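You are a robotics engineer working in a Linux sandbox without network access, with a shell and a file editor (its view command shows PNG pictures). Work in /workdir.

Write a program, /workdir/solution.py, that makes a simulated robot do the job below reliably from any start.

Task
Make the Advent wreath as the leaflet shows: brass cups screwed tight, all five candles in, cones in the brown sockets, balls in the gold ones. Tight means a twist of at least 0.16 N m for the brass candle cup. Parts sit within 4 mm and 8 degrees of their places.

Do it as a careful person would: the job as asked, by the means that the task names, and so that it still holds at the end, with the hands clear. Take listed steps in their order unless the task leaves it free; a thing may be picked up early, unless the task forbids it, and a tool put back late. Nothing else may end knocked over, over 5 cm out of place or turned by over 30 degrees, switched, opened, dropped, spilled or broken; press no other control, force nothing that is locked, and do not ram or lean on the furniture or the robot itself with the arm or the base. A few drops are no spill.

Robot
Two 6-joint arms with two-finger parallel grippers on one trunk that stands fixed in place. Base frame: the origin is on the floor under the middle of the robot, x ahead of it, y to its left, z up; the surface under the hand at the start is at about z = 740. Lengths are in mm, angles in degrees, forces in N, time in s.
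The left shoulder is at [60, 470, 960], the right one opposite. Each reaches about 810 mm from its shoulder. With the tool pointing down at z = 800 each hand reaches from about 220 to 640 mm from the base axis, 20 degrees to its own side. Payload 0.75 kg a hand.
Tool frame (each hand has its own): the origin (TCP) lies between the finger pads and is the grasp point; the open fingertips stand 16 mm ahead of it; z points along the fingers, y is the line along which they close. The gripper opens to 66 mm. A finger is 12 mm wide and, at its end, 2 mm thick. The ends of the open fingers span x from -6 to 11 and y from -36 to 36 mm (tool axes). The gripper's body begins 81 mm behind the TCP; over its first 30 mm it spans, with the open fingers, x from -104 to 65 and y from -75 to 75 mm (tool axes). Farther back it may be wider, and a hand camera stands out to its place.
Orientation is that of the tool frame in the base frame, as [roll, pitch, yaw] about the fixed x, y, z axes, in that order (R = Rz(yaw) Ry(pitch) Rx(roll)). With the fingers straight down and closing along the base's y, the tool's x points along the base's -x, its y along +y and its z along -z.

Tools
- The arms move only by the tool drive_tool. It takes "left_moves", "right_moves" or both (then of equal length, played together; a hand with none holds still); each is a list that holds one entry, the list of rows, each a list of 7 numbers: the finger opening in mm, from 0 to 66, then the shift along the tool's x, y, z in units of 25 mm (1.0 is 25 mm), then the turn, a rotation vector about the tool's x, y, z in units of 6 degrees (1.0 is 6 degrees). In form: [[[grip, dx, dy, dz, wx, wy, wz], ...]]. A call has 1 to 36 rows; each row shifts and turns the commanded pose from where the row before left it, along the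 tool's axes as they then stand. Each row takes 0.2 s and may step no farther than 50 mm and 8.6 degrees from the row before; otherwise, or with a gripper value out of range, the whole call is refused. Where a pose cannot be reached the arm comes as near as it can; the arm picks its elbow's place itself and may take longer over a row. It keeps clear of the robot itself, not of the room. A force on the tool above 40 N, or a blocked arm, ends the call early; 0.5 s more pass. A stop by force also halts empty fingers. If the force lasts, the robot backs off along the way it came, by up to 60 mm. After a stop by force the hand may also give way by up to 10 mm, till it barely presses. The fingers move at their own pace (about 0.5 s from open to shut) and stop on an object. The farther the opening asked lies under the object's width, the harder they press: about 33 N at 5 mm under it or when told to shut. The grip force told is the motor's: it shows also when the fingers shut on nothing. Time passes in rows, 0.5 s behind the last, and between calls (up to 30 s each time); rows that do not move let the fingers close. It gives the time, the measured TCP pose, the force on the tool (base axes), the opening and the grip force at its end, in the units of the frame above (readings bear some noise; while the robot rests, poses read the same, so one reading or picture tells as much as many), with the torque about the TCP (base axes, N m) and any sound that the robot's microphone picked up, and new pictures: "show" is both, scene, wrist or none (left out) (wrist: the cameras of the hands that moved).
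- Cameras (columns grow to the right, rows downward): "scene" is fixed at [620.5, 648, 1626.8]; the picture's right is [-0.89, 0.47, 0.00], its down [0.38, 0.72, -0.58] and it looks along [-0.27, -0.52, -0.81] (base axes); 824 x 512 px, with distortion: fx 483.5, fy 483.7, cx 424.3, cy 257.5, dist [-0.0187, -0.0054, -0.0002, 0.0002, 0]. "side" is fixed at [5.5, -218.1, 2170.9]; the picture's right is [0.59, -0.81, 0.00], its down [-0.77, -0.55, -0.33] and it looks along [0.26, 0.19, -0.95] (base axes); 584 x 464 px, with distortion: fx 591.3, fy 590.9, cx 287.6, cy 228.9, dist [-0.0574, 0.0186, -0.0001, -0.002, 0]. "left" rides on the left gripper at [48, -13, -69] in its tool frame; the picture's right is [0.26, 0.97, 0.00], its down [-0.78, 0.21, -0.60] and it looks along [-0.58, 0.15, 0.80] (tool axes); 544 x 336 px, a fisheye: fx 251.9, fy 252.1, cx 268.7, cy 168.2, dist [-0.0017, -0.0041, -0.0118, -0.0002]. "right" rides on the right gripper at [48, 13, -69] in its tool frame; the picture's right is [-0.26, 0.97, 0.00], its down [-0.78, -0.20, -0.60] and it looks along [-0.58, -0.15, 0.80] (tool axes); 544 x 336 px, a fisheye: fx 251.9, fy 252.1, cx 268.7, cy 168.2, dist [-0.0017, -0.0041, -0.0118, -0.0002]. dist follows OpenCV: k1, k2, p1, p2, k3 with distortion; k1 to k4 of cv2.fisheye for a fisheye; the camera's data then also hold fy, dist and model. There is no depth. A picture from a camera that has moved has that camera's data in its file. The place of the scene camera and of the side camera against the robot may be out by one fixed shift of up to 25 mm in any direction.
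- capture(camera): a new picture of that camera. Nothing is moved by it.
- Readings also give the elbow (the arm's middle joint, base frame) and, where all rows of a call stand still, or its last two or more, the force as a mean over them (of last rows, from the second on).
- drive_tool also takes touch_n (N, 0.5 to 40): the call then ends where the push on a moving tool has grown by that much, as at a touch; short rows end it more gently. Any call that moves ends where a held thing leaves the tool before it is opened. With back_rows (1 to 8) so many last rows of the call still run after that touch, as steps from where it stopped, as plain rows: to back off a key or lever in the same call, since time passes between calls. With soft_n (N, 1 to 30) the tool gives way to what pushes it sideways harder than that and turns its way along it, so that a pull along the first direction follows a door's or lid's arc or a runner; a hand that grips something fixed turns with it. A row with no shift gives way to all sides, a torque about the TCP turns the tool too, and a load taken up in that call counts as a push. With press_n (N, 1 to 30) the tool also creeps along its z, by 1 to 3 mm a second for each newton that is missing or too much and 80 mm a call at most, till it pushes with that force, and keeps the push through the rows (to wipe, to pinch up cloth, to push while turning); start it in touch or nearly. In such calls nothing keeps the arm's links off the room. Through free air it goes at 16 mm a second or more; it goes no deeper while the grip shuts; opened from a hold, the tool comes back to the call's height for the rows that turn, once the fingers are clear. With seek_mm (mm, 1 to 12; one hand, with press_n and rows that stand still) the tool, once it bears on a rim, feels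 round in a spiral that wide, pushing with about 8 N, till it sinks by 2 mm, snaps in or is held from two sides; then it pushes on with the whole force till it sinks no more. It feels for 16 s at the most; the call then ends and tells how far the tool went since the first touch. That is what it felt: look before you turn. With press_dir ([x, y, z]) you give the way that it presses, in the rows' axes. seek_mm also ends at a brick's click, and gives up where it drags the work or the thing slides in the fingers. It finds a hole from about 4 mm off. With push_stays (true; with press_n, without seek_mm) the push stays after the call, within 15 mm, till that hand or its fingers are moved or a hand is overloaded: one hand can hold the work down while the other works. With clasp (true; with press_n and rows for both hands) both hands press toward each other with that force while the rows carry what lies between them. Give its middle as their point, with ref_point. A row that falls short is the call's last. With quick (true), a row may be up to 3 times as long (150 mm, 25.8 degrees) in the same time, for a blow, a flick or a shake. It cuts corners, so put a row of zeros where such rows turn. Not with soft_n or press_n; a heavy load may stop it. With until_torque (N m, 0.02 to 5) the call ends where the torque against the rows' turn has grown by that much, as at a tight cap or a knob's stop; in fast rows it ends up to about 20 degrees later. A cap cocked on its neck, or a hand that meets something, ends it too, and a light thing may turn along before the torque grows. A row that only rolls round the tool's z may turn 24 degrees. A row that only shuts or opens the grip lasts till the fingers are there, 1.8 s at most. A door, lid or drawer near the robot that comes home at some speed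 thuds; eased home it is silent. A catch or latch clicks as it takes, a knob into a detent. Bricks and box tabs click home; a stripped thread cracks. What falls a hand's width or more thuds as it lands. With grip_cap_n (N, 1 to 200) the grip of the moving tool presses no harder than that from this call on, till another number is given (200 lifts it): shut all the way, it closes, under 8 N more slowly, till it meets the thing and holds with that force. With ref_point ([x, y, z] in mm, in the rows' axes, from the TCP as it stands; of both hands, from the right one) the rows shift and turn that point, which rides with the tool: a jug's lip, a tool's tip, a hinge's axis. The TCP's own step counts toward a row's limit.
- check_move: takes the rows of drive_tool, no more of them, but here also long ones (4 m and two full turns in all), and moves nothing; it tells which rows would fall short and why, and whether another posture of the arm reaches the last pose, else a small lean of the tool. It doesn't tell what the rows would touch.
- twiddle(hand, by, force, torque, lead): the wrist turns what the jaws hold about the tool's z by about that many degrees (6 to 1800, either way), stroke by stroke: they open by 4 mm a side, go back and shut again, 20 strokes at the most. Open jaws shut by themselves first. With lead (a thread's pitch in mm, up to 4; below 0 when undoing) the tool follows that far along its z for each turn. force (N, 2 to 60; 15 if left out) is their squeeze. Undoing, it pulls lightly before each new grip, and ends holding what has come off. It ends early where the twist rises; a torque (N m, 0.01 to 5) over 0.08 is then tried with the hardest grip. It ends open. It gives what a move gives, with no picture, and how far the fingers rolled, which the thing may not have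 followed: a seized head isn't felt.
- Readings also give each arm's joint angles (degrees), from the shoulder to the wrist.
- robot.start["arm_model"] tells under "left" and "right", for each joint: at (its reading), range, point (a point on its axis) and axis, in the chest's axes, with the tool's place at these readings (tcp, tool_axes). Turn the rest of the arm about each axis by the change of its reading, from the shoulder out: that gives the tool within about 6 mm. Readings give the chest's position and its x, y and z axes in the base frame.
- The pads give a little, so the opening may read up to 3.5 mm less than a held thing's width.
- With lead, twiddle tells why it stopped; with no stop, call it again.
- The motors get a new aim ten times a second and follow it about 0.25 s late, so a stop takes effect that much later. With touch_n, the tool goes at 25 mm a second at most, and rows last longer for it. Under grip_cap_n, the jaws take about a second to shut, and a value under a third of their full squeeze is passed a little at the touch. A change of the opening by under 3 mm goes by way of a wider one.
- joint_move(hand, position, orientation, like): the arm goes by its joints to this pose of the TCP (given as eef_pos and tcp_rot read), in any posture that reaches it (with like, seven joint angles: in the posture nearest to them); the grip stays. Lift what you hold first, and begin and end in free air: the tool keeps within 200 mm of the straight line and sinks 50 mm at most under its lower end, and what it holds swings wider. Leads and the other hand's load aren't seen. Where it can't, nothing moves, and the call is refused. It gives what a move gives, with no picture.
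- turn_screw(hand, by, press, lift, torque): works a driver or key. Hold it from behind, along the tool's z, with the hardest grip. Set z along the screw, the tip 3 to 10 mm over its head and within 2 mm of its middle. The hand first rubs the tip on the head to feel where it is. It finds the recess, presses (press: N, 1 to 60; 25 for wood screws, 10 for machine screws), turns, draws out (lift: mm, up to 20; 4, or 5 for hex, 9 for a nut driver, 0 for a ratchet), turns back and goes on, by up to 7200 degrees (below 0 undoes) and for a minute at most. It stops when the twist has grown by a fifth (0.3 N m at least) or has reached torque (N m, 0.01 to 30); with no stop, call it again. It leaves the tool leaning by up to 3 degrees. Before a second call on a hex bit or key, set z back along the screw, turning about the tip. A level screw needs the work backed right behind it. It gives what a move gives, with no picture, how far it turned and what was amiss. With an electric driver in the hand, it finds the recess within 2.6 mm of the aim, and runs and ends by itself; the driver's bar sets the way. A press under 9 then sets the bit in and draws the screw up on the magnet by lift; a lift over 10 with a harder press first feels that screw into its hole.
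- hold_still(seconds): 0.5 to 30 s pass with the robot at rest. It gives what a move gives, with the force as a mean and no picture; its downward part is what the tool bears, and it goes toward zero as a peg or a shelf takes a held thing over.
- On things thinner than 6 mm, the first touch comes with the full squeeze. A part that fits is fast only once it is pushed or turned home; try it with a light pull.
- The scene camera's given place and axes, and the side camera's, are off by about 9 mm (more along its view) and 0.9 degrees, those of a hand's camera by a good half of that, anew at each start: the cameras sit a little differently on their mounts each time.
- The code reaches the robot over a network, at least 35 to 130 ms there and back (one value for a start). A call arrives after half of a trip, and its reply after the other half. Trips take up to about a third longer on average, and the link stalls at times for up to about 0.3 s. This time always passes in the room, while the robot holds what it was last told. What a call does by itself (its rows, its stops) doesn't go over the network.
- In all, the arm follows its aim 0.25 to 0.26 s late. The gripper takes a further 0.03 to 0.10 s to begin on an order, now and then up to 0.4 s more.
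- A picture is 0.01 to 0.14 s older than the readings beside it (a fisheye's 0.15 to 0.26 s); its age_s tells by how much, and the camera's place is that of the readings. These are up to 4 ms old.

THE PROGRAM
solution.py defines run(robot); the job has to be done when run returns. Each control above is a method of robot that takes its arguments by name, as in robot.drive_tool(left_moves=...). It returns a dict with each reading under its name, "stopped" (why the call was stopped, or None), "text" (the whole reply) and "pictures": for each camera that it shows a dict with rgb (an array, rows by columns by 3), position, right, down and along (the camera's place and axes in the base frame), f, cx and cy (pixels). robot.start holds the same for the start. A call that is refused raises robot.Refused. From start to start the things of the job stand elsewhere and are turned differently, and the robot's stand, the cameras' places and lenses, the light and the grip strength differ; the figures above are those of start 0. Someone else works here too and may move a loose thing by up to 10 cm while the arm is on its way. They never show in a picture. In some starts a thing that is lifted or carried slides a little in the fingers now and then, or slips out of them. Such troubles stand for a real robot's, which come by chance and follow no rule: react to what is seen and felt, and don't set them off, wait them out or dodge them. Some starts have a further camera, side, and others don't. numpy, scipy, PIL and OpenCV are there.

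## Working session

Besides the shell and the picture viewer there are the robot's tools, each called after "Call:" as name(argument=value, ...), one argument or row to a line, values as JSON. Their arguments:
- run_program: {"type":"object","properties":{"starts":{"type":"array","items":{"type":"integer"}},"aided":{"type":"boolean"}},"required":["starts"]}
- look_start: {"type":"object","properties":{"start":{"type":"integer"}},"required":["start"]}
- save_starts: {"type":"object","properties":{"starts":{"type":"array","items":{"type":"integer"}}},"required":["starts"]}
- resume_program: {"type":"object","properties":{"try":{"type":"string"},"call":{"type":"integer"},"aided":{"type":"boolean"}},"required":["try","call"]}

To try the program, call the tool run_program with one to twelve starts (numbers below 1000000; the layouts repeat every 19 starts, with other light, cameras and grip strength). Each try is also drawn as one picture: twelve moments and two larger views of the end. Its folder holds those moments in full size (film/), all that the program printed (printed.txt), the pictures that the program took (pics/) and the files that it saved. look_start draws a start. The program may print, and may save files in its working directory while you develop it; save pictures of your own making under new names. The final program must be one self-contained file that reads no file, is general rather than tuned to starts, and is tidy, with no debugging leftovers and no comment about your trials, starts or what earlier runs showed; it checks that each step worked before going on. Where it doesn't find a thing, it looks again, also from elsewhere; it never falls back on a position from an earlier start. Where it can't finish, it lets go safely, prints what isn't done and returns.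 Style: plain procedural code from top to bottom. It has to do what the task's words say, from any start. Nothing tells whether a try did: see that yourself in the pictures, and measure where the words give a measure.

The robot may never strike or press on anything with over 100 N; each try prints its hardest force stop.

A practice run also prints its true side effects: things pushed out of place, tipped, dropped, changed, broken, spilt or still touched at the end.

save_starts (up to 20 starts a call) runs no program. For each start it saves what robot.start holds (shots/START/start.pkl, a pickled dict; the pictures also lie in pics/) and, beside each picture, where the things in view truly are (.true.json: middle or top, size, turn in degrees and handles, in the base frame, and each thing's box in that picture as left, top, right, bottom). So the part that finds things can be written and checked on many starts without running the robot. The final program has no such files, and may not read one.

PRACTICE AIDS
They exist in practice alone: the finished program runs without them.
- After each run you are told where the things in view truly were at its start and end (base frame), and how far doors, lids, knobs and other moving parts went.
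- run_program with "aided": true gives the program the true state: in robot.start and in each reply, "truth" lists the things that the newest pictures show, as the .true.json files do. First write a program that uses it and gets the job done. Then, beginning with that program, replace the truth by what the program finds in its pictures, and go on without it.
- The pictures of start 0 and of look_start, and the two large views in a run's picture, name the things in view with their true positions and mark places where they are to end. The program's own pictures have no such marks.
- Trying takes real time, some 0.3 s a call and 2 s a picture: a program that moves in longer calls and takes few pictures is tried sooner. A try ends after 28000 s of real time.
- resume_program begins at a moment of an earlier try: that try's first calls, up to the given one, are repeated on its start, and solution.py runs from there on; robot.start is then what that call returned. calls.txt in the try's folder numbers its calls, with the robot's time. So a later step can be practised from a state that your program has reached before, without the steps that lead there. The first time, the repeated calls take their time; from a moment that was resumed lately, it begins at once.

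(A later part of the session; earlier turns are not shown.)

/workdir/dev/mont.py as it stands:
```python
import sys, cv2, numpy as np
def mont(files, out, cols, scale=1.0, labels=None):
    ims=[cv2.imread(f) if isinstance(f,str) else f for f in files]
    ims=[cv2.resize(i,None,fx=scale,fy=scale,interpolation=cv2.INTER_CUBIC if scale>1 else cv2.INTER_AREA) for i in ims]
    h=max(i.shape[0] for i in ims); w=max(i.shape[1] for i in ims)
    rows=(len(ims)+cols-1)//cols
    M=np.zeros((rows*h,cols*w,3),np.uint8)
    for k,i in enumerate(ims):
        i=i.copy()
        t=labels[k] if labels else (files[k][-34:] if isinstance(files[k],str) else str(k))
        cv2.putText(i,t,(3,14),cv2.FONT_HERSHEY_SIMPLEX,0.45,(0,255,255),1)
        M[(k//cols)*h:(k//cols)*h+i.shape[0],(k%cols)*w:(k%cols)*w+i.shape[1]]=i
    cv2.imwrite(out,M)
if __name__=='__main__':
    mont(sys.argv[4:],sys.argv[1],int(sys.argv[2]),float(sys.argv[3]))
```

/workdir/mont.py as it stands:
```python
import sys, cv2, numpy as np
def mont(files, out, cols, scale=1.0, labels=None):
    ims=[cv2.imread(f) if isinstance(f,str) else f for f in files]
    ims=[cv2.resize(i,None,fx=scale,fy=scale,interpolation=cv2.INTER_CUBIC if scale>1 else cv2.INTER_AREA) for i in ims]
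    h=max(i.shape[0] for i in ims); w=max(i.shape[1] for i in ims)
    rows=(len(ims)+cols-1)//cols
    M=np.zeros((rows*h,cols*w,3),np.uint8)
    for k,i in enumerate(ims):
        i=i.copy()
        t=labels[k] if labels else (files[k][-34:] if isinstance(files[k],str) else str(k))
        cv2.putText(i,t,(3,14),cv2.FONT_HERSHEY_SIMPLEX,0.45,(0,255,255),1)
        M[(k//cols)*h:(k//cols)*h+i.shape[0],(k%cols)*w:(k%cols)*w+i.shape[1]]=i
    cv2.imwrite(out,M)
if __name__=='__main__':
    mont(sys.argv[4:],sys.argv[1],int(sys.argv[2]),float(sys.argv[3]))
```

```bash
cd /workdir; cat $(ls -d runs/* | tail -1)/debug.txt
```

```text
c4 t5 #1 right cal [n169 s0.87 p[371.5  17.9 751.3] sp[0.4 0.5 0.9]] [ 0.04  0.55  0.32 -1.07 -1.02  0.1 ] [ 46.85  13.35 -65.92] [378.59  15.37 740.  ]
c7 t7 #2 right cal [n268 s0.89 p[385.5  15.1 740.2] sp[0.3 0.2 0.5]] [ 0.12  0.53  0.21 -0.84 -0.86  4.  ] [ 45.67  13.09 -65.33] [389.87  12.55 740.  ]
c10 t11 #3 right cal [n243 s0.93 p[391.4  17.5 740.1] sp[0.2 0.1 0.4]] [ 0.02  0.53  0.25 -0.59 -0.49  4.03] [ 43.06  10.91 -65.55] [393.    11.86 740.  ]
c13 t14 #4 right cal [n268 s0.90 p[389.9  11.  739.8] sp[0.2 0.1 0.3]] [ 0.    0.15 -0.03 -0.31  0.24  4.43] [ 42.86  11.17 -61.02] [392.21  11.17 740.  ]
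c16 t17 #5 right cal [n292 s0.90 p[392.2  11.4 740.1] sp[0.2 0.2 0.2]] [-0.    0.19 -0.06 -0.28  0.28  4.49] [ 42.97  11.01 -61.26] [392.06  11.11 740.  ]
c19 t20 #6 right cal [n293 s0.91 p[392.5  11.4 739.7] sp[0.2 0.2 0.2]] [-0.    0.24 -0.15 -0.28  0.34  4.51] [ 42.95  11.24 -61.46] [392.07  11.36 740.  ]
c22 t24 #7 right cal [n269 s0.87 p[392.2  11.6 739.9] sp[0.1 0.2 0.3]] [-0.    0.24 -0.15 -0.28  0.34  4.52] [ 42.87  11.33 -61.42] [392.12  11.44 740.  ]
c25 t28 #8 right cal [n297 s0.91 p[391.9  11.4 740.4] sp[0.2 0.2 0.3]] [-0.    0.27 -0.18 -0.29  0.33  4.52] [ 42.79  11.31 -61.44] [392.26  11.6  740.  ]
c30 t35 #9 left cal [n233 s0.88 p[401.8  11.8 744.5] sp[0.3 0.3 0.7]] [ 0.03  0.17  0.12 -0.78  0.66  0.1 ] [ 47.78 -12.66 -68.72] [393.46  13.85 740.  ]
c33 t37 #10 left cal [n265 s0.90 p[392.4  13.8 739.5] sp[0.2 0.2 0.5]] [ 0.03  0.04 -0.02 -0.56  0.95  1.19] [ 46.82 -12.66 -67.56] [391.82  12.82 740.  ]
c36 t41 #11 left cal [n296 s0.95 p[390.9  10.3 739.6] sp[0.1 0.2 0.3]] [ 0.02  0.01  0.01 -0.62  0.78  1.3 ] [ 47.12 -15.11 -67.64] [389.31  11.11 740.  ]
c39 t44 #12 left cal [n296 s0.91 p[389.6  12.6 740.2] sp[0.1 0.2 0.2]] [ 0.   -0.14 -0.09 -0.48  1.08  1.47] [ 47.26 -15.13 -65.83] [389.02  11.66 740.  ]
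c42 t47 #13 left cal [n312 s0.93 p[390.2  12.3 739.7] sp[0.2 0.2 0.2]] [-0.01  0.   -0.26 -0.38  1.06  1.37] [ 47.31 -15.31 -66.28] [389.89  11.6  740.  ]
c45 t50 #14 left cal [n263 s0.91 p[389.9  10.8 740. ] sp[0.2 0.1 0.2]] [-0.   -0.09 -0.15 -0.4   1.06  1.42] [ 47.06 -15.08 -66.12] [389.68  11.74 740.  ]
c48 t53 #15 left cal [n240 s0.92 p[389.5  11.5 739.8] sp[0.2 0.1 0.4]] [-0.   -0.13 -0.11 -0.41  1.02  1.45] [ 46.79 -15.08 -66.01] [389.6   11.47 740.  ]
c51 t57 #16 left cal [n280 s0.89 p[389.7  11.5 740. ] sp[0.2 0.2 0.3]] [-0.   -0.1  -0.13 -0.42  1.04  1.47] [ 46.76 -15.06 -66.18] [389.53  11.48 740.  ]
c58 t69 #17 hand 0 66
c62 t72 #18 hand 0 20
c66 t76 #19 hand -45 66
c70 t81 #20 hand -90 66
c74 t84 #21 hand -90 20
c78 t91 #22 hand 45 66
c82 t96 #23 hand 90 66
c85 t102  the left hand cannot reach [449. 233. 795.]
c89 t106 #24 ball [470. 220. 773.]
c91 t109  the left hand cannot reach [331. 264. 800.]
c95 t112 #25 cone [351. 249. 775.]
c97 t116  the right hand cannot reach [ 389. -293.  790.]
c101 t119 #26 cup [ 407. -284.  758.]
c103 t123  the right hand cannot reach [ 320. -426.  810.]
c107 t127 #27 red [ 483. -238.  821.]
c112 t135 #28 platform
c116 t138 #29 platform
```

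```bash
cd /workdir; ls; ls dev runs; wc -l dev/*.py; cat dev/p1_base.py dev/p2_motion.py
```

```text
dev
mont.py
pics
runs
shots
solution.py
start0
tr.py
v
dev:
__pycache__
ba0.py
build.py
cam.py
core.py
dv.py
ex.py
fit0.py
kin.py
mont.py
p1_base.py
p2_motion.py
p3_vision.py
p4_ring.py
p9_debug.py
ringfits.pkl
ringfits2.pkl
show.py
t1.py
t2.py
t3.py
x1.py

runs:
002_start0
003_start0
004_start0
004_start1
004_start3
005_start0
   22 dev/ba0.py
    7 dev/build.py
   23 dev/cam.py
  659 dev/core.py
   25 dev/dv.py
   20 dev/ex.py
  104 dev/fit0.py
   41 dev/kin.py
   15 dev/mont.py
  114 dev/p1_base.py
  127 dev/p2_motion.py
  219 dev/p3_vision.py
  153 dev/p4_ring.py
   46 dev/p9_debug.py
    6 dev/show.py
   28 dev/t1.py
   36 dev/t2.py
   31 dev/t3.py
   25 dev/x1.py
 1701 total
"""Assemble the Advent wreath in the leaflet's order: cups, pillar, cones, balls, red candles.

Lengths are in mm. Each arm first calibrates itself and its camera against the ring;
after that every grasp and insertion is aimed by fitting outlines in the wrist pictures.
"""
import cv2
import numpy as np
from scipy.optimize import least_squares
from scipy.spatial.transform import Rotation

# ---------------------------------------------------------------- geometry

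TABLE = 740.0
UP = np.array([0.0, 0.0, 1.0])
SIDE = {"left": 1.0, "right": -1.0}
OTHER = {"left": "right", "right": "left"}
UPPER_ARM, ELBOW_STEP, FOREARM, HAND_LENGTH = 300.0, 59.55, 300.0, 199.8
JOINT_LOW = np.radians([-170, -100, 24, -170, -100, -170])
JOINT_HIGH = np.radians([170, 67, 172, 170, 122, 170])
OPEN = 66.0

ARM = {}      # per hand: readings, command, calibration, what it holds
WORLD = {}    # the robot and all that is known about the table


class Trouble(Exception):
    """A step did not work; the caller may look again and retry."""


def unit(v):
    return v / (np.linalg.norm(v, axis=-1, keepdims=True) + 1e-12)


def rot_y(a):
    c, s = np.cos(a), np.sin(a)
    return np.array([[c, 0, s], [0, 1, 0], [-s, 0, c]])


def rot_z(a):
    c, s = np.cos(a), np.sin(a)
    return np.array([[c, -s, 0], [s, c, 0], [0, 0, 1]])


def from_vector(v):
    return cv2.Rodrigues(np.asarray(v, float))[0]


def to_vector(R):
    return Rotation.from_matrix(R).as_rotvec()


def pointing(yaw, pitch=0.0):
    """Tool axes: fingers down, leaning forward by pitch toward the direction yaw (degrees)."""
    return rot_z(np.radians(yaw)) @ rot_y(np.radians(180.0 - pitch))


def shoulder(hand):
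    return np.array([60.0, 470.0 * SIDE[hand], 960.0])


def bearing(hand, point):
    d = np.asarray(point, float)[:2] - shoulder(hand)[:2]
    return np.degrees(np.arctan2(d[1], d[0]))


def chain(hand, q):
    """Tool place and axes, and each joint's place and axis."""
    R1 = rot_z(q[0])
    R2 = R1 @ rot_y(q[1])
    R3 = R2 @ rot_y(q[2])
    R4 = R3 @ rot_z(q[3])
    R5 = R4 @ rot_y(q[4])
    R6 = R5 @ rot_z(q[5])
    base = shoulder(hand)
    elbow = base + R2 @ [ELBOW_STEP, 0, UPPER_ARM]
    wrist = elbow + FOREARM * R3[:, 2]
    places = np.array([base, base, elbow, wrist, wrist, wrist])
    axes = np.array([UP, R2[:, 1], R3[:, 1], R4[:, 2], R5[:, 1], R6[:, 2]])
    return wrist + HAND_LENGTH * R6[:, 2], R6, places, axes


def forward(hand, q):
    return chain(hand, q)[:2]


def jacobian(hand, q, point=None):
    p, _, places, axes = chain(hand, q)
    return np.vstack([np.cross(axes, (p if point is None else point) - places).T, axes.T])


def inverse(hand, p, R):
    """Joint angles for a tool pose (elbow up, wrist bent down), or None if out of reach."""
    w = p - HAND_LENGTH * R[:, 2] - shoulder(hand)
    reach = np.hypot(w[0], w[1])
    link, step = np.hypot(ELBOW_STEP, UPPER_ARM), np.arctan2(ELBOW_STEP, UPPER_ARM)
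    cosine = (w @ w - link ** 2 - FOREARM ** 2) / (2 * link * FOREARM)
    if abs(cosine) > 1:
        return None
    bend = np.arccos(cosine)
    waist = np.arctan2(w[1], w[0])
    lean = np.arctan2(reach, w[2]) - np.arctan2(FOREARM * np.sin(bend), link + FOREARM * np.cos(bend)) - step
    M = (rot_z(waist) @ rot_y(lean + bend + step)).T @ R
    return np.array([waist, lean, bend + step, np.arctan2(M[1, 2], M[0, 2]),
                     np.arccos(np.clip(M[2, 2], -1, 1)), np.arctan2(M[2, 1], -M[2, 0])])


def joints_for(hand, p, R):
    """The motor angles that truly put the tool at this pose, or None if the arm cannot."""
    q = inverse(hand, np.asarray(p, float), R)
    if q is None:
        return None
    q = q - ARM[hand]["offset"]
    return q if np.all(q > JOINT_LOW) and np.all(q < JOINT_HIGH) else None


# ---------------------------------------------------------------- motion

# Joint friction: a joint comes to rest this far behind its command, plus a steady droop.
LAG = np.radians([0.28, 0.70, 0.45, 0.12, 0.20, 0.30])
DROOP = np.radians([0.0, 0.35, -0.10, 0.0, 0.15, 0.0])


def read_pose(reply, hand):
    return (np.array(reply[hand + "_eef_pos"], float),
            Rotation.from_euler("xyz", reply[hand + "_tcp_rot"], degrees=True).as_matrix())


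def note(reply):
    """Take over a reply's readings; the finely read tool pose sharpens the joint angles."""
    for hand, arm in ARM.items():
        if hand + "_eef_pos" not in reply:
            continue
        s = -SIDE[hand]
        q = np.radians(np.array(reply[hand + "_joint angles"], float)[[0, 1, 3, 4, 5, 6]]) * [s, 1, 1, s, 1, s]
        p, R = read_pose(reply, hand)
        p0, R0 = forward(hand, q)
        weight = np.array([10.0] * 3 + [1200.0] * 3)
        J = jacobian(hand, q) * weight[:, None]
        error = np.r_[p - p0, to_vector(R @ R0.T)] * weight
        arm["q"] = q + np.linalg.solve(J.T @ J + 600.0 ** 2 * np.eye(6), J.T @ error)
        arm["p"], arm["R"] = forward(hand, arm["q"] + arm["offset"])
        arm["width"] = reply[hand + "_grip_width"]
        arm["squeeze"] = reply[hand + "_gripper_force"]
        arm["force"] = np.array(reply[hand + "_ft_force"], float)
    return reply


def assume_command(hand):
    """After a move that ended by itself, take the command to lie where the arm is."""
    ARM[hand]["command"] = ARM[hand]["q"] - DROOP
    ARM[hand]["exact"] = False


def drive(hand, path, grip=None, rest=0, **options):
    """Play a list of joint commands as rows of the drive tool."""
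    arm = ARM[hand]
    if grip is not None:
        arm["grip"] = float(np.clip(grip, 0, OPEN))
    p0, R0 = forward(hand, arm["command"])
    rows = []
    for q in path:
        p1, R1 = forward(hand, q)
        turn = to_vector(R0.T @ R1)
        n = int(max(np.linalg.norm(p1 - p0) / 45, np.degrees(np.linalg.norm(turn)) / 8)) + 1
        for k in range(n):
            shift = (R0 @ from_vector(turn * k / n)).T @ (p1 - p0) / n
            rows.append([arm["grip"], *(shift / 25).tolist(), *(np.degrees(turn) / n / 6).tolist()])
        p0, R0 = p1, R1
    rows += [[arm["grip"], 0, 0, 0, 0, 0, 0]] * rest
    while rows:
        reply = note(WORLD["robot"].drive_tool(**{hand + "_moves": [rows[:36]]}, **options))
        rows = rows[36:]
        if reply["stopped"] or "out of reach" in reply["text"]:
            assume_command(hand)
            return reply["stopped"] or "out of reach"
    if len(path):
        arm["command"] = np.array(path[-1])
    return None


def follow(hand, path, grip=None, **options):
    """Move the joints through these angles, leading each by its friction lag."""
    arm = ARM[hand]
    lead = np.clip(arm["command"] + DROOP - arm["q"], -LAG, LAG)
    commands, last = [], arm["q"]
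    for q in path:
        moving = np.abs(q - last) > np.radians(0.04)
        lead = np.where(moving, np.sign(q - last) * LAG, lead)
        last = np.where(moving, q, last)
        commands.append(q + lead - DROOP)
    return drive(hand, commands, grip, **options)


def line(hand, start, end, step=30.0):
    """Joint angles along a straight line between two tool poses, or None if out of reach."""
    (p0, R0), (p1, R1) = start, end
    turn = to_vector(R0.T @ R1)
    n = int(max(np.linalg.norm(p1 - p0) / step, np.degrees(np.linalg.norm(turn)) / 6)) + 1
    path = [joints_for(hand, p0 + (p1 - p0) * k / n, R0 @ from_vector(turn * k / n)) for k in range(1, n + 1)]
    return None if any(q is None for q in path) else path


def here(hand):
    return ARM[hand]["p"].copy(), ARM[hand]["R"].copy()


def move(hand, p, R, step=30.0, grip=None, **options):
    path = line(hand, here(hand), (np.asarray(p, float), R), step)
    if path is None:
        raise Trouble("the %s hand cannot reach %s" % (hand, np.round(p)))
    return follow(hand, path, grip, **options)


def settle(hand, p, R, tip=(0, 0, 0), across=0.6, height=1.5, tries=8):
    """Nudge the joints until a point of the tool lies where it would with the tool at p, R."""
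    arm = ARM[hand]
    goal = joints_for(hand, p, R)
    if goal is None:
        raise Trouble("the %s hand cannot reach %s" % (hand, np.round(p)))
    for _ in range(tries):
        point = arm["p"] + arm["R"] @ tip
        miss = p + R @ tip - point
        if np.hypot(miss[0], miss[1]) < across and abs(miss[2]) < height:
            return True
        J = jacobian(hand, arm["q"] + arm["offset"], point)[:3]
        step = goal - arm["q"]
        if np.linalg.norm(miss) < 3.0 and abs(miss[2]) < height and np.abs(step).max() < np.radians(1.2):
            free = [3, 4] if np.linalg.norm(J[:2, 3]) > 100 else [0, 4]
            step = np.zeros(6)
            step[free] = np.linalg.lstsq(J[:2, free], miss[:2], rcond=0.05)[0]
        lead = arm["command"] + DROOP - arm["q"]
        moving = np.abs(step) * np.maximum(np.linalg.norm(J, axis=0), 60) > 0.2
        lead = np.where(moving, np.sign(step) * np.maximum(np.sign(step) * lead, 0.8 * LAG), lead)
        if drive(hand, [arm["q"] + step * moving + lead - DROOP]):
            return False
    return False


def set_grip(hand, width, **options):
    return drive(hand, [], width, rest=1, **options)
```

```bash
cd /workdir; cat dev/p3_vision.py dev/p4_ring.py dev/p9_debug.py dev/build.py dev/dv.py dev/x1.py
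```

```text
# ---------------------------------------------------------------- pictures

# Corners of one finger: tool x, distance outward from its pad, tool z.
FINGER = np.array([(9, 0, 17.5), (-0.5, 0, 17), (9, 2, 17), (-0.5, 2, 17), (-15, 0, -45), (22, 0, -45),
                   (20, 16, -28), (-12, 16, -28), (22, 40, -45), (-20, 40, -45), (-22, 0, -80), (25, 0, -80),
                   (25, 42, -80), (-22, 42, -80)], float)


def project(view, points):
    """Fisheye pixel positions of points in the base frame."""
    Q = (np.asarray(points, float) - view["c"]) @ view["R"]
    r = np.hypot(Q[..., 0], Q[..., 1]) + 1e-9
    angle = np.arctan2(r, Q[..., 2])
    a2, d = np.minimum(angle, 1.35) ** 2, view["dist"]
    s = angle * (1 + a2 * (d[0] + a2 * (d[1] + a2 * (d[2] + a2 * d[3])))) / r
    return np.stack([view["cx"] + view["f"] * Q[..., 0] * s, view["cy"] + view["fy"] * Q[..., 1] * s], -1)


def sample(image, uv, border=cv2.BORDER_CONSTANT):
    uv = np.asarray(uv, np.float32)
    return cv2.remap(image, uv[..., 0], uv[..., 1], cv2.INTER_LINEAR, borderMode=border)


def ramp(x, low, high):
    return np.clip((x - low) / (high - low), 0, 1)


def table_colour(rgb):
    """The wood's colour in this camera, as a reference for white balance and brightness."""
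    x = rgb[::3, ::3].reshape(-1, 3).astype(float) + 1
    warm, yellow = np.log(x[:, 0] / x[:, 1]), np.log(x[:, 1] / x[:, 2])
    wood = (x[:, 1] > 60) & (warm > -0.03) & (warm < 0.4) & (yellow > 0.13) & (yellow < 0.6)
    return np.median(x[wood], 0) if wood.sum() > 100 else np.array([170.0, 148.0, 115.0])


def colour_maps(rgb, wood):
    """How much each pixel looks like each material, from 0 to 1."""
    x = cv2.GaussianBlur(rgb.astype(np.float32), (0, 0), 0.7) / np.float32(wood) + 0.05
    warm, yellow, light = np.log(x[..., 0] / x[..., 1]), np.log(x[..., 1] / x[..., 2]), x.mean(2)
    gold = ramp(yellow, 0.1, 0.45) * ramp(warm, -0.2, -0.05) * ramp(warm, 0.7, 0.45)
    green = ramp(warm, -0.12, -0.3)
    return {"gold": gold,
            "shiny": np.maximum(gold, ramp(light, 0.5, 0.9) * ramp(warm, -0.3, -0.15)),
            "brown": ramp(warm, -0.12, 0.18),
            "green": green * ramp(light, 0.9, 0.6),
            "dark": ramp(light, 0.5, 0.2),
            "cone": ramp(warm, 0.02, 0.16) * ramp(light, 0.7, 0.45) * ramp(yellow, 0.3, 0.12) * ramp(warm, 0.8, 0.6),
            "red": ramp(warm, 0.45, 0.8),
            "white": ramp(yellow, -0.05, -0.13) * ramp(light, 0.35, 0.55)}


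def paint(view, mask, points, value, grow=0):
    """Fill the picture of the convex hull of these points."""
    pairs = points[:, None] + (points[None] - points[:, None]) * np.linspace(0, 0.5, 5)[:, None, None, None]
    uv = project(view, pairs.reshape(-1, 3) if len(points) < 20 else points)
    hull = cv2.convexHull(np.clip(uv, -2000, 2000).round().astype(np.int32))
    cv2.fillConvexPoly(mask, hull, value)
    if grow:
        cv2.polylines(mask, [hull], True, value, 2 * grow)


def place_camera(view):
    """Set the camera's true pose, and what the fingers hide, from the arm's calibration."""
    arm = ARM[view["hand"]]
    view["tool"] = p, R = forward(view["hand"], view["q"] + arm["offset"])
    view["c"], view["R"] = p + R @ arm["camera"][0], R @ arm["camera"][1]
    rows, columns = view["image"].shape[:2]
    free = np.zeros((rows, columns), np.uint8)
    cv2.circle(free, (columns // 2, rows // 2), columns // 2 - 12, 1, -1)
    free[:3] = free[-3:] = 0
    for side in (1, -1):
        corners = FINGER * [1, side, 1] + [0, side * view["width"] / 2, 0]
        for part in (corners[:8], corners[4:]):
            paint(view, free, p + part @ R.T, 0, grow=2)
    view["free"] = free
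    return view


def make_view(hand, picture, q, width):
    view = {key: picture[key] for key in ("f", "fy", "cx", "cy", "dist")}
    view.update(hand=hand, q=q.copy(), width=width, image=picture["rgb"].astype(np.float32),
                maps=colour_maps(picture["rgb"], ARM[hand]["wood"]))
    return place_camera(view)


def look(hand):
    """A picture from the resting hand."""
    arm = ARM[hand]
    drive(hand, [], rest=1)
    picture = WORLD["robot"].capture(camera=hand)["pictures"][hand]
    return make_view(hand, picture, arm["q"], arm["width"])


# ---------------------------------------------------------------- outline fitting

def radial(a):
    return np.stack([np.cos(a), np.sin(a), 0 * a], -1)


def oriented(points, tangents, normals, eye):
    """For edge points, the outward directions square to both the edge and the line of sight."""
    outward = unit(np.cross(points - eye, tangents))
    return points, outward * np.sign((outward * normals).sum(1))[:, None]


def silhouette(profile, eye, step):
    """Outline of a body of revolution; its profile lists (radius, height) from the bottom up."""
    profile = np.array(profile, float)
    away, toward = np.hypot(eye[0], eye[1]) + 1e-6, np.arctan2(eye[1], eye[0])
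    d = np.diff(profile, axis=0)
    length = np.hypot(d[:, 0], d[:, 1])
    out, up = d[:, 1] / length, -d[:, 0] / length
    points, tangents, normals = [], [], []
    for i in range(len(d)):
        if abs(out[i]) > 1e-6:
            n = max(1, round(length[i] / step))
            r, z = (profile[i] + np.outer((np.arange(n) + 0.5) / n, d[i])).T
            cosine = (r - up[i] / out[i] * (eye[2] - z)) / away
            seen = np.abs(cosine) < 1
            for side in (1, -1):
                e = radial(toward + side * np.arccos(cosine[seen]))
                points.append(e * r[seen, None] + np.outer(z[seen], UP))
                tangents.append(e * d[i, 0] + d[i, 1] * UP)
                normals.append(e * out[i] + up[i] * UP)
        if i and d[i - 1, 0] * d[i, 1] > d[i - 1, 1] * d[i, 0]:
            r, z = profile[i]
            n = max(8, int(2 * np.pi * r / step))
            a = (np.arange(n) + 0.5) * 2 * np.pi / n
            facing = [out[k] * (away * np.cos(a) - r) + up[k] * (eye[2] - z) for k in (i - 1, i)]
            e = radial(a[facing[0] * facing[1] < 0] + toward)
            points.append(e * r + z * UP)
            tangents.append(np.cross(UP, e))
            normals.append(e * (out[i] + out[i - 1]) + (up[i] + up[i - 1]) * UP)
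    P, M = oriented(np.concatenate(points), np.concatenate(tangents), np.concatenate(normals), eye)
    outer = ~pierces(profile, eye, P + 0.3 * M)
    return P[outer], M[outer]


def pierces(profile, eye, points):
    """Whether the sight lines through these points meet the body of revolution."""
    profile = np.array(profile, float)
    slices = np.concatenate([profile[:-1] + np.diff(profile, axis=0) * s for s in (0, 0.25, 0.5, 0.75)])
    ray = points - eye
    reach = (slices[:, 1] - eye[2]) / np.where(np.abs(ray[:, 2:]) < 1e-6, 1e-6, ray[:, 2:])
    return ((np.hypot(eye[0] + reach * ray[:, :1], eye[1] + reach * ray[:, 1:2]) < slices[:, 0]) & (reach > 0)).any(1)


def circle(radius, z, eye, step):
    n = max(8, int(2 * np.pi * radius / step))
    e = radial(np.arange(n) * 2 * np.pi / n)
    return oriented(e * radius + z * UP, np.cross(UP, e), e, eye)


def tube(radius, bottom, top):
    return [(0, bottom), (radius, bottom), (radius, top), (0, top)]


def find_edges(view, material, uv, normal, span):
    """Along each normal: where the material ends (pixels from uv), and how clearly."""
    t = np.arange(-span - 3, span + 3.01, 0.5)
    grid = uv[:, None] + normal[:, None] * t[:, None]
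    colour = sample(view["image"], grid, cv2.BORDER_REPLICATE)
    total = np.pad(np.cumsum(sample(view["maps"][material], grid, cv2.BORDER_REPLICATE), 1), ((0, 0), (1, 0)))
    i = np.arange(6, len(t) - 6)
    drop = (total[:, i] - total[:, i - 5] - total[:, i + 6] + total[:, i + 1]) / 5
    rows = np.arange(len(uv))
    best = np.argmax(drop * (1 - 0.3 * (t[i] / span) ** 2), 1)
    window = colour[rows[:, None], best[:, None] + np.arange(13)]
    contrast = window[:, -3:].mean(1) - window[:, :3].mean(1)
    slope = np.maximum(0, (np.diff(window, axis=1) * contrast[:, None]).sum(2)) ** 2 + 1e-6
    return t[best + 6] + (slope * (np.arange(12) - 5.5) / 2).sum(1) / slope.sum(1), drop[rows, best]


def match_edges(view, edges, p, R, span):
    """Per visible edge point: its miss in pixels, its weight and the miss's rate with the pose."""
    parts = [e for e in edges((view["c"] - p) @ R) if len(e[0])]
    P = p + np.concatenate([e[0] for e in parts]) @ R.T
    M = np.concatenate([e[1] for e in parts]) @ R.T
    material = np.concatenate([[e[2]] * len(e[0]) for e in parts])
    label = np.concatenate([[e[3]] * len(e[0]) for e in parts])
    uv = project(view, P)
    seen = sample(view["free"], uv[None])[0] > 0
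    if "depth" in view:
        seen &= sample(view["depth"], uv[None].round())[0] > np.linalg.norm(P - view["c"], axis=1)
    P, M, material, label, uv = P[seen], M[seen], material[seen], label[seen], uv[seen]
    along = unit(project(view, P + 0.1 * unit(np.cross(M, P - view["c"]))) - uv)
    rate = (project(view, P + 0.1 * M) - uv) / 0.1
    rate -= along * (rate * along).sum(1)[:, None]
    miss, clear = np.zeros(len(P)), np.zeros(len(P))
    for name in set(material):
        m = material == name
        miss[m], clear[m] = find_edges(view, name, uv[m], unit(rate[m]), span)
    J = np.hstack([M, np.cross(P - p, M)]) * np.linalg.norm(rate, axis=1)[:, None]
    return miss, ramp(clear, 0.15, 0.45), J, label, uv


def doubt(place, turn):
    """Information matrix of a pose known to so many mm and degrees, per axis."""
    return np.diag(1 / np.r_[np.ones(3) * place, np.radians(np.ones(3) * turn)] ** 2)


def fit(views, edges, p, R, prior, spans=(10, 6, 4, 3), slack=1.0, centre=None):
    """Move a body until its edges lie on those in the pictures; slack is the model's roughness in pixels."""
    p0, R0 = (p, R) if centre is None else centre
    for span in spans:
        miss, weight, J, label, uv = [np.concatenate(x) for x in zip(*[match_edges(v, edges, p, R, span) for v in views])]
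        x, x0 = np.zeros(6), np.r_[p - p0, to_vector(R @ R0.T)]
        for k in range(5):
            scale = max(0.6 * slack, span / (2 + k))
            w = weight / (1 + ((miss - J @ x) / scale) ** 2) ** 2 / scale ** 2 / 4
            information = J.T @ (J * w[:, None])
            x = np.linalg.solve(information + prior, J.T @ (w * miss) - prior @ x0)
        p, R = p + x[:3], from_vector(x[3:]) @ R
    good = (np.abs(miss - J @ x) < 1.3 * slack) & (weight > 0.3)
    return {"p": p, "R": R, "good": good, "count": int(good.sum()), "share": good.sum() / (len(good) + 1),
            "label": label, "uv": uv, "information": information,
            "spread": np.sqrt(np.diag(np.linalg.inv(information + prior)))}


# ---------------------------------------------------------------- the ring

# Twelve places round the ring, 30 degrees apart: brown socket, gold socket, stud, and so on.
RING_RADIUS, SOCKET_TOP, WASHER_TOP = 122.0, 38.0, 21.5
PLACES = RING_RADIUS * radial(np.radians(30.0 * np.arange(12) - 15))
CENTRE = 12
SOCKET, DISH = tube(7.4, 19.7, SOCKET_TOP), tube(30.8, 7.4, 22.4)


def ring_edges(eye):
    """The ring's own edges that nothing covers yet, in its frame (origin on the table)."""
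    filled, edges = WORLD["filled"], []
    for k, place in enumerate(PLACES):
        local = eye - place
        step = np.linalg.norm(local - 30 * UP) / 84
        if k % 3 < 2:
            P, M = silhouette(SOCKET, local, step)
            edges.append((P + place, M, "shiny" if k % 3 else "brown", k))
        elif k not in filled:
            P, M = circle(11.0, WASHER_TOP, local, step)
            edges.append((P + place, M, "shiny", k))
    step = np.linalg.norm(eye) / 50
    edges.append((*silhouette(DISH, eye, step), "gold", CENTRE))
    for k in range(4):
        along, across = rot_z(k * np.pi / 2).T[:2]
        for out in (across, -across):
            top = eye @ out < 11.8
            P = np.outer(np.arange(38, 76, step), along) + 11.8 * out + 6.9 * top * UP
            P, M = oriented(P, along, out + (UP if top else -UP), eye)
            keep = ~pierces(DISH, eye, P)
            edges.append((P[keep], M[keep], "green", CENTRE + 1))
    return edges


def top_view(view, material, xs, ys, z):
    """A material's map laid out on a level plane, and where the picture shows that plane."""
    X, Y = np.meshgrid(xs, ys, indexing="ij")
    uv = project(view, np.stack([X, Y, np.full_like(X, z)], -1))
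    seen = sample(view["free"], uv).astype(np.float32)
    return sample(view["maps"][material], uv) * seen, seen


def search_ring(view):
    """Find the ring anywhere on the table in one picture from above; None if it is not there."""
    xs, ys = np.arange(100.0, 750, 3), np.arange(-450.0, 400, 3)
    green, seen = top_view(view, "green", xs, ys, TABLE + 20)
    r = np.hypot(*np.meshgrid(np.arange(-60, 61) * 3.0, np.arange(-60, 61) * 3.0))
    band, beside = (r > 95) & (r < 150), ((r > 40) & (r < 80)) | ((r > 165) & (r < 180))
    score = cv2.filter2D(green, -1, np.float32(band / band.sum() - beside / beside.sum()), borderType=cv2.BORDER_CONSTANT)
    i, j = np.unravel_index(np.argmax(score), score.shape)
    if score[i, j] < 0.15:
        return None
    maps = [cv2.GaussianBlur(top_view(view, m, xs, ys, TABLE + z)[0], (0, 0), 1.5)
            for m, z in (("brown", 32), ("gold", 30), ("gold", 22))]
    maps[0] = maps[0] - 2 * maps[1]
    guesses = []
    for yaw in np.radians(np.arange(-45, 45, 2.5)):
        spots = PLACES @ rot_z(yaw).T / 3
        di, dj = np.meshgrid(np.arange(-6, 7), np.arange(-6, 7), indexing="ij")
        total = sum(sample(maps[k % 3], np.stack([j + dj + s[1], i + di + s[0]], -1)) for k, s in enumerate(spots))
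        n = np.argmax(total)
        guesses.append((total.flat[n], yaw, xs[i] + 3 * di.flat[n], ys[j] + 3 * dj.flat[n]))
    fits = [fit([view], ring_edges, np.array([x, y, TABLE]), rot_z(yaw), doubt(12, 3), (8, 6, 4, 3, 3))
            for _, yaw, x, y in sorted(guesses, reverse=True)[:3]]
    best = max(fits, key=lambda f: f["count"])
    return best if best["share"] > 0.55 and best["count"] > 80 else None


def level(R):
    """The turn about the vertical that is nearest to these axes."""
    return rot_z(np.arctan2(R[1, 0] - R[0, 1], R[0, 0] + R[1, 1]))


def solve_calibration(hand, sightings):
    """Joint offsets, camera mount and ring pose that explain all sightings of the ring."""
    arm = ARM[hand]
    mount_p, mount_R = arm["mount"]
    ring_p, ring_R = WORLD["ring"]
    expected = np.r_[np.radians([0.7, 0.7, 0.7, 2.5, 2.5, 3.0]), [5.0] * 3, np.radians([0.6] * 3), 30, 30, 0.1]

    def ring_pose(x):
        return np.array([ring_p[0] + x[12], ring_p[1] + x[13], TABLE]), rot_z(x[14]) @ ring_R

    def misfit(y):
        x = y * expected
        p1, R1 = ring_pose(x)
        camera_R = from_vector(x[9:12]) @ mount_R
        errors = [y]
        for q, seen_p, seen_R, weight in sightings:
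            p, R = forward(hand, q + x[:6])
            c, C = p + R @ (mount_p + x[6:9]), R @ camera_R
            turn = C @ seen_R @ R1.T
            errors.append(weight @ np.r_[c + C @ seen_p - p1, (turn - turn.T)[[2, 0, 1], [1, 2, 0]] / 2])
        return np.concatenate(errors)

    x = least_squares(misfit, np.zeros(15), loss="soft_l1", f_scale=2.5, max_nfev=25).x * expected
    arm["offset"], arm["camera"] = x[:6], (mount_p + x[6:9], from_vector(x[9:12]) @ mount_R)
    arm["p"], arm["R"] = forward(hand, arm["q"] + arm["offset"])
    WORLD["ring"] = ring_pose(x)


def sighting(view, found):
    """The ring's pose in the camera's frame, with a weight that allows for the arm's play."""
    lever = np.eye(6)
    lever[:3, 3:] = np.cross(np.eye(3), found["p"] - view["c"]).T
    covariance = np.linalg.inv(found["information"] + doubt(50, 20)) + lever @ np.linalg.inv(doubt(0.4, 0.12)) @ lever.T
    weight = np.linalg.cholesky(np.linalg.inv(covariance)).T
    return view["q"], (found["p"] - view["c"]) @ view["R"], view["R"].T @ found["R"], weight


def calibrate(hand):
    """Look at the ring from several postures and solve for the arm's and its camera's errors."""
    sightings = []
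    # distance short of the ring's centre, height above the table, turn from the arm's bearing, pitch
    for back, height, turn, pitch in ((120, 230, 0, -8), (110, 190, 0, 0), (80, 170, -65, 0), (90, 140, -30, 20),
                                      (110, 130, 0, 35), (90, 140, 30, 20), (80, 170, 65, 0), (110, 130, 0, 0)):
        centre = WORLD["ring"][0]
        yaw = bearing(hand, centre)
        R = pointing(yaw + turn, pitch)
        p = centre - back * radial(np.radians(yaw)) + height * UP
        while joints_for(hand, p + 15 * radial(np.radians(yaw)), R) is None and np.linalg.norm(p - centre) < 400:
            p = p - 10 * radial(np.radians(yaw))
        move(hand, p, R, step=40)
        view = look(hand)
        found = fit([view], ring_edges, *WORLD["ring"], doubt(12, 3), (12, 8, 5, 3, 3)) if sightings else None
        if found is None or found["share"] < 0.6:
            found = search_ring(view)
        if found is None:
            continue
        if not sightings:
            WORLD["ring"] = np.r_[found["p"][:2], TABLE], level(found["R"])
        sightings.append(sighting(view, found))
        solve_calibration(hand, sightings)
        DEBUG(hand, 'cal', view, found, np.degrees(ARM[hand]['offset']), ARM[hand]['camera'][0], WORLD['ring'][0])
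    if len(sightings) < 5:
        raise Trouble("the %s hand did not see the ring well enough" % hand)


def begin(robot):
    start = robot.start
    WORLD.update(robot=robot, filled={}, things=[], ring=(np.array([400.0, -50.0, TABLE]), np.eye(3)))
    for hand in SIDE:
        picture = start["pictures"][hand]
        p, R = read_pose(start, hand)
        axes = Rotation.from_matrix(np.array([picture["right"], picture["down"], picture["along"]]).T).as_matrix()
        mount = R.T @ (np.array(picture["position"]) - p), R.T @ axes
        ARM[hand] = {"offset": np.zeros(6), "mount": mount, "camera": mount, "grip": OPEN, "held": None,
                     "wood": table_colour(picture["rgb"]), "exact": True}
    note(start)
    for arm in ARM.values():
        arm["command"] = arm["q"].copy()


# ---------------------------------------------------------------- debugging (not in the final program)
import pickle as _pickle, os as _os, time as _time
np.set_printoptions(suppress=True, linewidth=220, precision=2)
_N = [0]
_LOG = [None]
def DEBUG(*args):
    import copy
    if _LOG[0] is None: _LOG[0] = open('debug.txt', 'a', buffering=1)
    out = []; view = None; fits = []
    for a in args:
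        if isinstance(a, dict) and 'image' in a: view = a
        elif isinstance(a, dict) and 'good' in a:
            fits.append(a); out.append('[n%d s%.2f p%s sp%s]' % (a['count'], a['share'], a['p'].round(1), a['spread'][:3].round(1)))
        elif isinstance(a, (float, np.floating)): out.append('%.2f' % a)
        else: out.append(str(a))
    tag = ''
    if view is not None:
        if 'id' not in view:
            _N[0] += 1; view['id'] = _N[0]
        _os.makedirs('dbg', exist_ok=True)
        keep = {k: v for k, v in view.items() if k not in ('maps', 'free', 'depth', 'image')}
        keep['png'] = cv2.imencode('.png', view['image'].astype(np.uint8))[1]
        keep['fits'] = view['fits'] = view.get('fits', []) + [{k: f[k] for k in ('uv', 'good', 'p', 'R')} for f in fits]
        keep['ARM'] = copy.deepcopy(ARM); keep['WORLD'] = copy.deepcopy({k: v for k, v in WORLD.items() if k != 'robot'})
        keep['text'] = ' '.join(out)[:60]
        _pickle.dump(keep, open('dbg/%03d.pkl' % view['id'], 'wb')); tag = '#%d' % view['id']
    rb = WORLD.get('robot')
    _LOG[0].write('c%d t%.0f %s %s\n' % (getattr(rb, 'n', 0), getattr(rb, 't', 0), tag, ' '.join(out)))

class Spy:
    def __init__(self, robot):
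        self.robot = robot; self.start = robot.start; self.Refused = robot.Refused; self.n = 0; self.t = 0; self.truth = robot.start.get('truth')
        self.f = open('replies.txt', 'a', buffering=1)
    def __getattr__(self, name):
        fn = getattr(self.robot, name)
        def call(**k):
            r = fn(**k); self.n += 1; self.t = r.get('t', self.t); self.last = r
            if r.get('truth'): self.truth = r['truth']
            hand = k.get('hand') or ('left' if 'left_moves' in k else 'right')
            extra = [l for l in r['text'].split('\n') if not l.startswith(('t:', 'left_', 'right_', 'chest', 'taken')) and 'joints allow' not in l]
            if name != 'capture':
                self.f.write('c%d t%.1f %s %s %s pos%s F%s T%s g%s/%s %s %s\n' % (self.n, self.t, name, hand, {a: (len(b[0]) if a.endswith('moves') else b) for a, b in k.items() if a != 'hand'},
                    r.get(hand + '_eef_pos'), r.get(hand + '_ft_force'), r.get(hand + '_wrist_torque'), r.get(hand + '_grip_width'), r.get(hand + '_gripper_force'), r.get('stopped') or '', extra or ''))
            return r
        return call
import sys,glob,os
os.chdir('/workdir/dev')
src=''.join(open(f).read() for f in sorted(glob.glob('p[1-9]_*.py')))
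open('core.py','w').write(src)
if len(sys.argv)>1: src+='\n'+open(sys.argv[1]).read()
else: src=src.replace('def run(robot):','def _run(robot):')+'\ndef run(robot):\n    _run(Spy(robot))\n'
open('/workdir/solution.py','w').write(src)
import sys,pickle,cv2,numpy as np,glob
import core; from core import *
from mont import mont
def rundir(r): return sorted(glob.glob(f'/workdir/runs/{r}*'))[0]
def getview(run,i,state=True):
    v=pickle.load(open(f'{rundir(run)}/dbg/{i:03d}.pkl','rb'))
    rgb=cv2.imdecode(v['png'],1)
    if state: ARM.update(v['ARM']); WORLD.update(v['WORLD'])
    v['image']=rgb.astype(np.float32); v['maps']=colour_maps(rgb,v['ARM'][v['hand']]['wood'])
    return place_camera(v) if state else v
def overlay(v,fits=(),s=2,mask=False,pts=None):
    im=cv2.resize(v['image'].astype(np.uint8)[:,:,::-1],None,fx=s,fy=s,interpolation=cv2.INTER_CUBIC)
    im=np.ascontiguousarray((255*(im/255.)**.7).astype(np.uint8))
    if mask:
        cs,_=cv2.findContours(cv2.resize(v['free'],None,fx=s,fy=s,interpolation=cv2.INTER_NEAREST),cv2.RETR_LIST,cv2.CHAIN_APPROX_NONE); cv2.drawContours(im,cs,-1,(255,0,255),1)
    for F in fits:
        for p,g in zip(F['uv'],F['good']): cv2.circle(im,tuple(int(x) for x in np.round((p+.5)*s-.5)),1,(255,255,0) if g else (0,0,255),-1)
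    if pts is not None:
        for p in project(v,pts): cv2.circle(im,tuple(int(x) for x in np.round((p+.5)*s-.5)),1,(0,255,0),-1)
    return im
if __name__=='__main__':
    run,cols,s=sys.argv[1],int(sys.argv[2]),float(sys.argv[3]); ims=[];lab=[]
    for a in sys.argv[4:]:
        v=getview(run,int(a.rstrip('mr'))); ims.append(overlay(v,() if a.endswith('r') else v['fits'],s,a.endswith('m'))); lab.append(a+' '+v['text'][:30])
    mont(ims,'/workdir/v/m1.png',cols,1,lab)
def run(robot):
    robot=Spy(robot); begin(robot)
    T=robot.start['truth']
    def park(h): move(h,[260,SIDE[h]*380,1020],pointing(-SIDE[h]*25),step=40)
    park('left'); calibrate('right'); move('right',[300,-200,1000],pointing(45)); park('right')
    calibrate('left')
    c=WORLD['ring'][0]
    move('left',[300,330,1000],pointing(-40)); move('left',[300,230,960],pointing(-90,50))
    move('right',[330,-30,930],pointing(0))
    for yaw,g in ((0,66),(0,20),(-45,66),(-90,66),(-90,20),(45,66),(90,66)):
        move('right',[330,-30,930],pointing(yaw),grip=g); drive('right',[],rest=3)
        DEBUG('hand',yaw,g,look('left'))
    set_grip('right',66); park('right')
    def side(h,name,k,pitch,back,z,dyaw=0):
        p=np.array([t['centre'] for t in T if name in t['name']][k],float); yaw=bearing(h,p)+dyaw
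        g=np.r_[p[:2]-back*radial(np.radians(yaw))[:2],z]; R=pointing(yaw,pitch)
        try:
            move(h,np.r_[g[:2],980],pointing(yaw,min(pitch,20)),step=40); move(h,g,R); DEBUG(name,p,look(h)); move(h,np.r_[g[:2],980],pointing(yaw,min(pitch,20)),step=40)
        except Trouble as e: DEBUG(e)
    side('left','ball',1,50,25,795); side('left','ball',1,25,10,800)
    side('left','cone',3,50,25,800); side('left','cone',3,25,10,800)
    side('right','cup',0,45,20,790,0); side('right','cup',0,10,15,800,0)
    side('right','pillar',0,40,60,810,0); side('right','red',0,40,40,900,0)
    move('right',[260,-250,980],pointing(60)); move('right',[260,-250,900],pointing(150)); DEBUG('platform',look('right'))
    move('right',[260,-150,900],pointing(150)); move('right',[330,-150,900],pointing(150)); DEBUG('platform',look('right'))
```

```bash
cd /workdir/dev; cat ../runs/005_start0/debug.txt | tail -16; python3 dv.py 005 3 1 17m 18 19 20 21 22 23 24m 25m
```

```text
c62 t72 #18 hand 0 20
c66 t76 #19 hand -45 66
c70 t81 #20 hand -90 66
c74 t84 #21 hand -90 20
c78 t91 #22 hand 45 66
c82 t96 #23 hand 90 66
c85 t102  the left hand cannot reach [449. 233. 795.]
c89 t106 #24 ball [470. 220. 773.]
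c91 t109  the left hand cannot reach [331. 264. 800.]
c95 t112 #25 cone [351. 249. 775.]
c97 t116  the right hand cannot reach [ 389. -293.  790.]
c101 t119 #26 cup [ 407. -284.  758.]
c103 t123  the right hand cannot reach [ 320. -426.  810.]
c107 t127 #27 red [ 483. -238.  821.]
c112 t135 #28 platform
c116 t138 #29 platform
```

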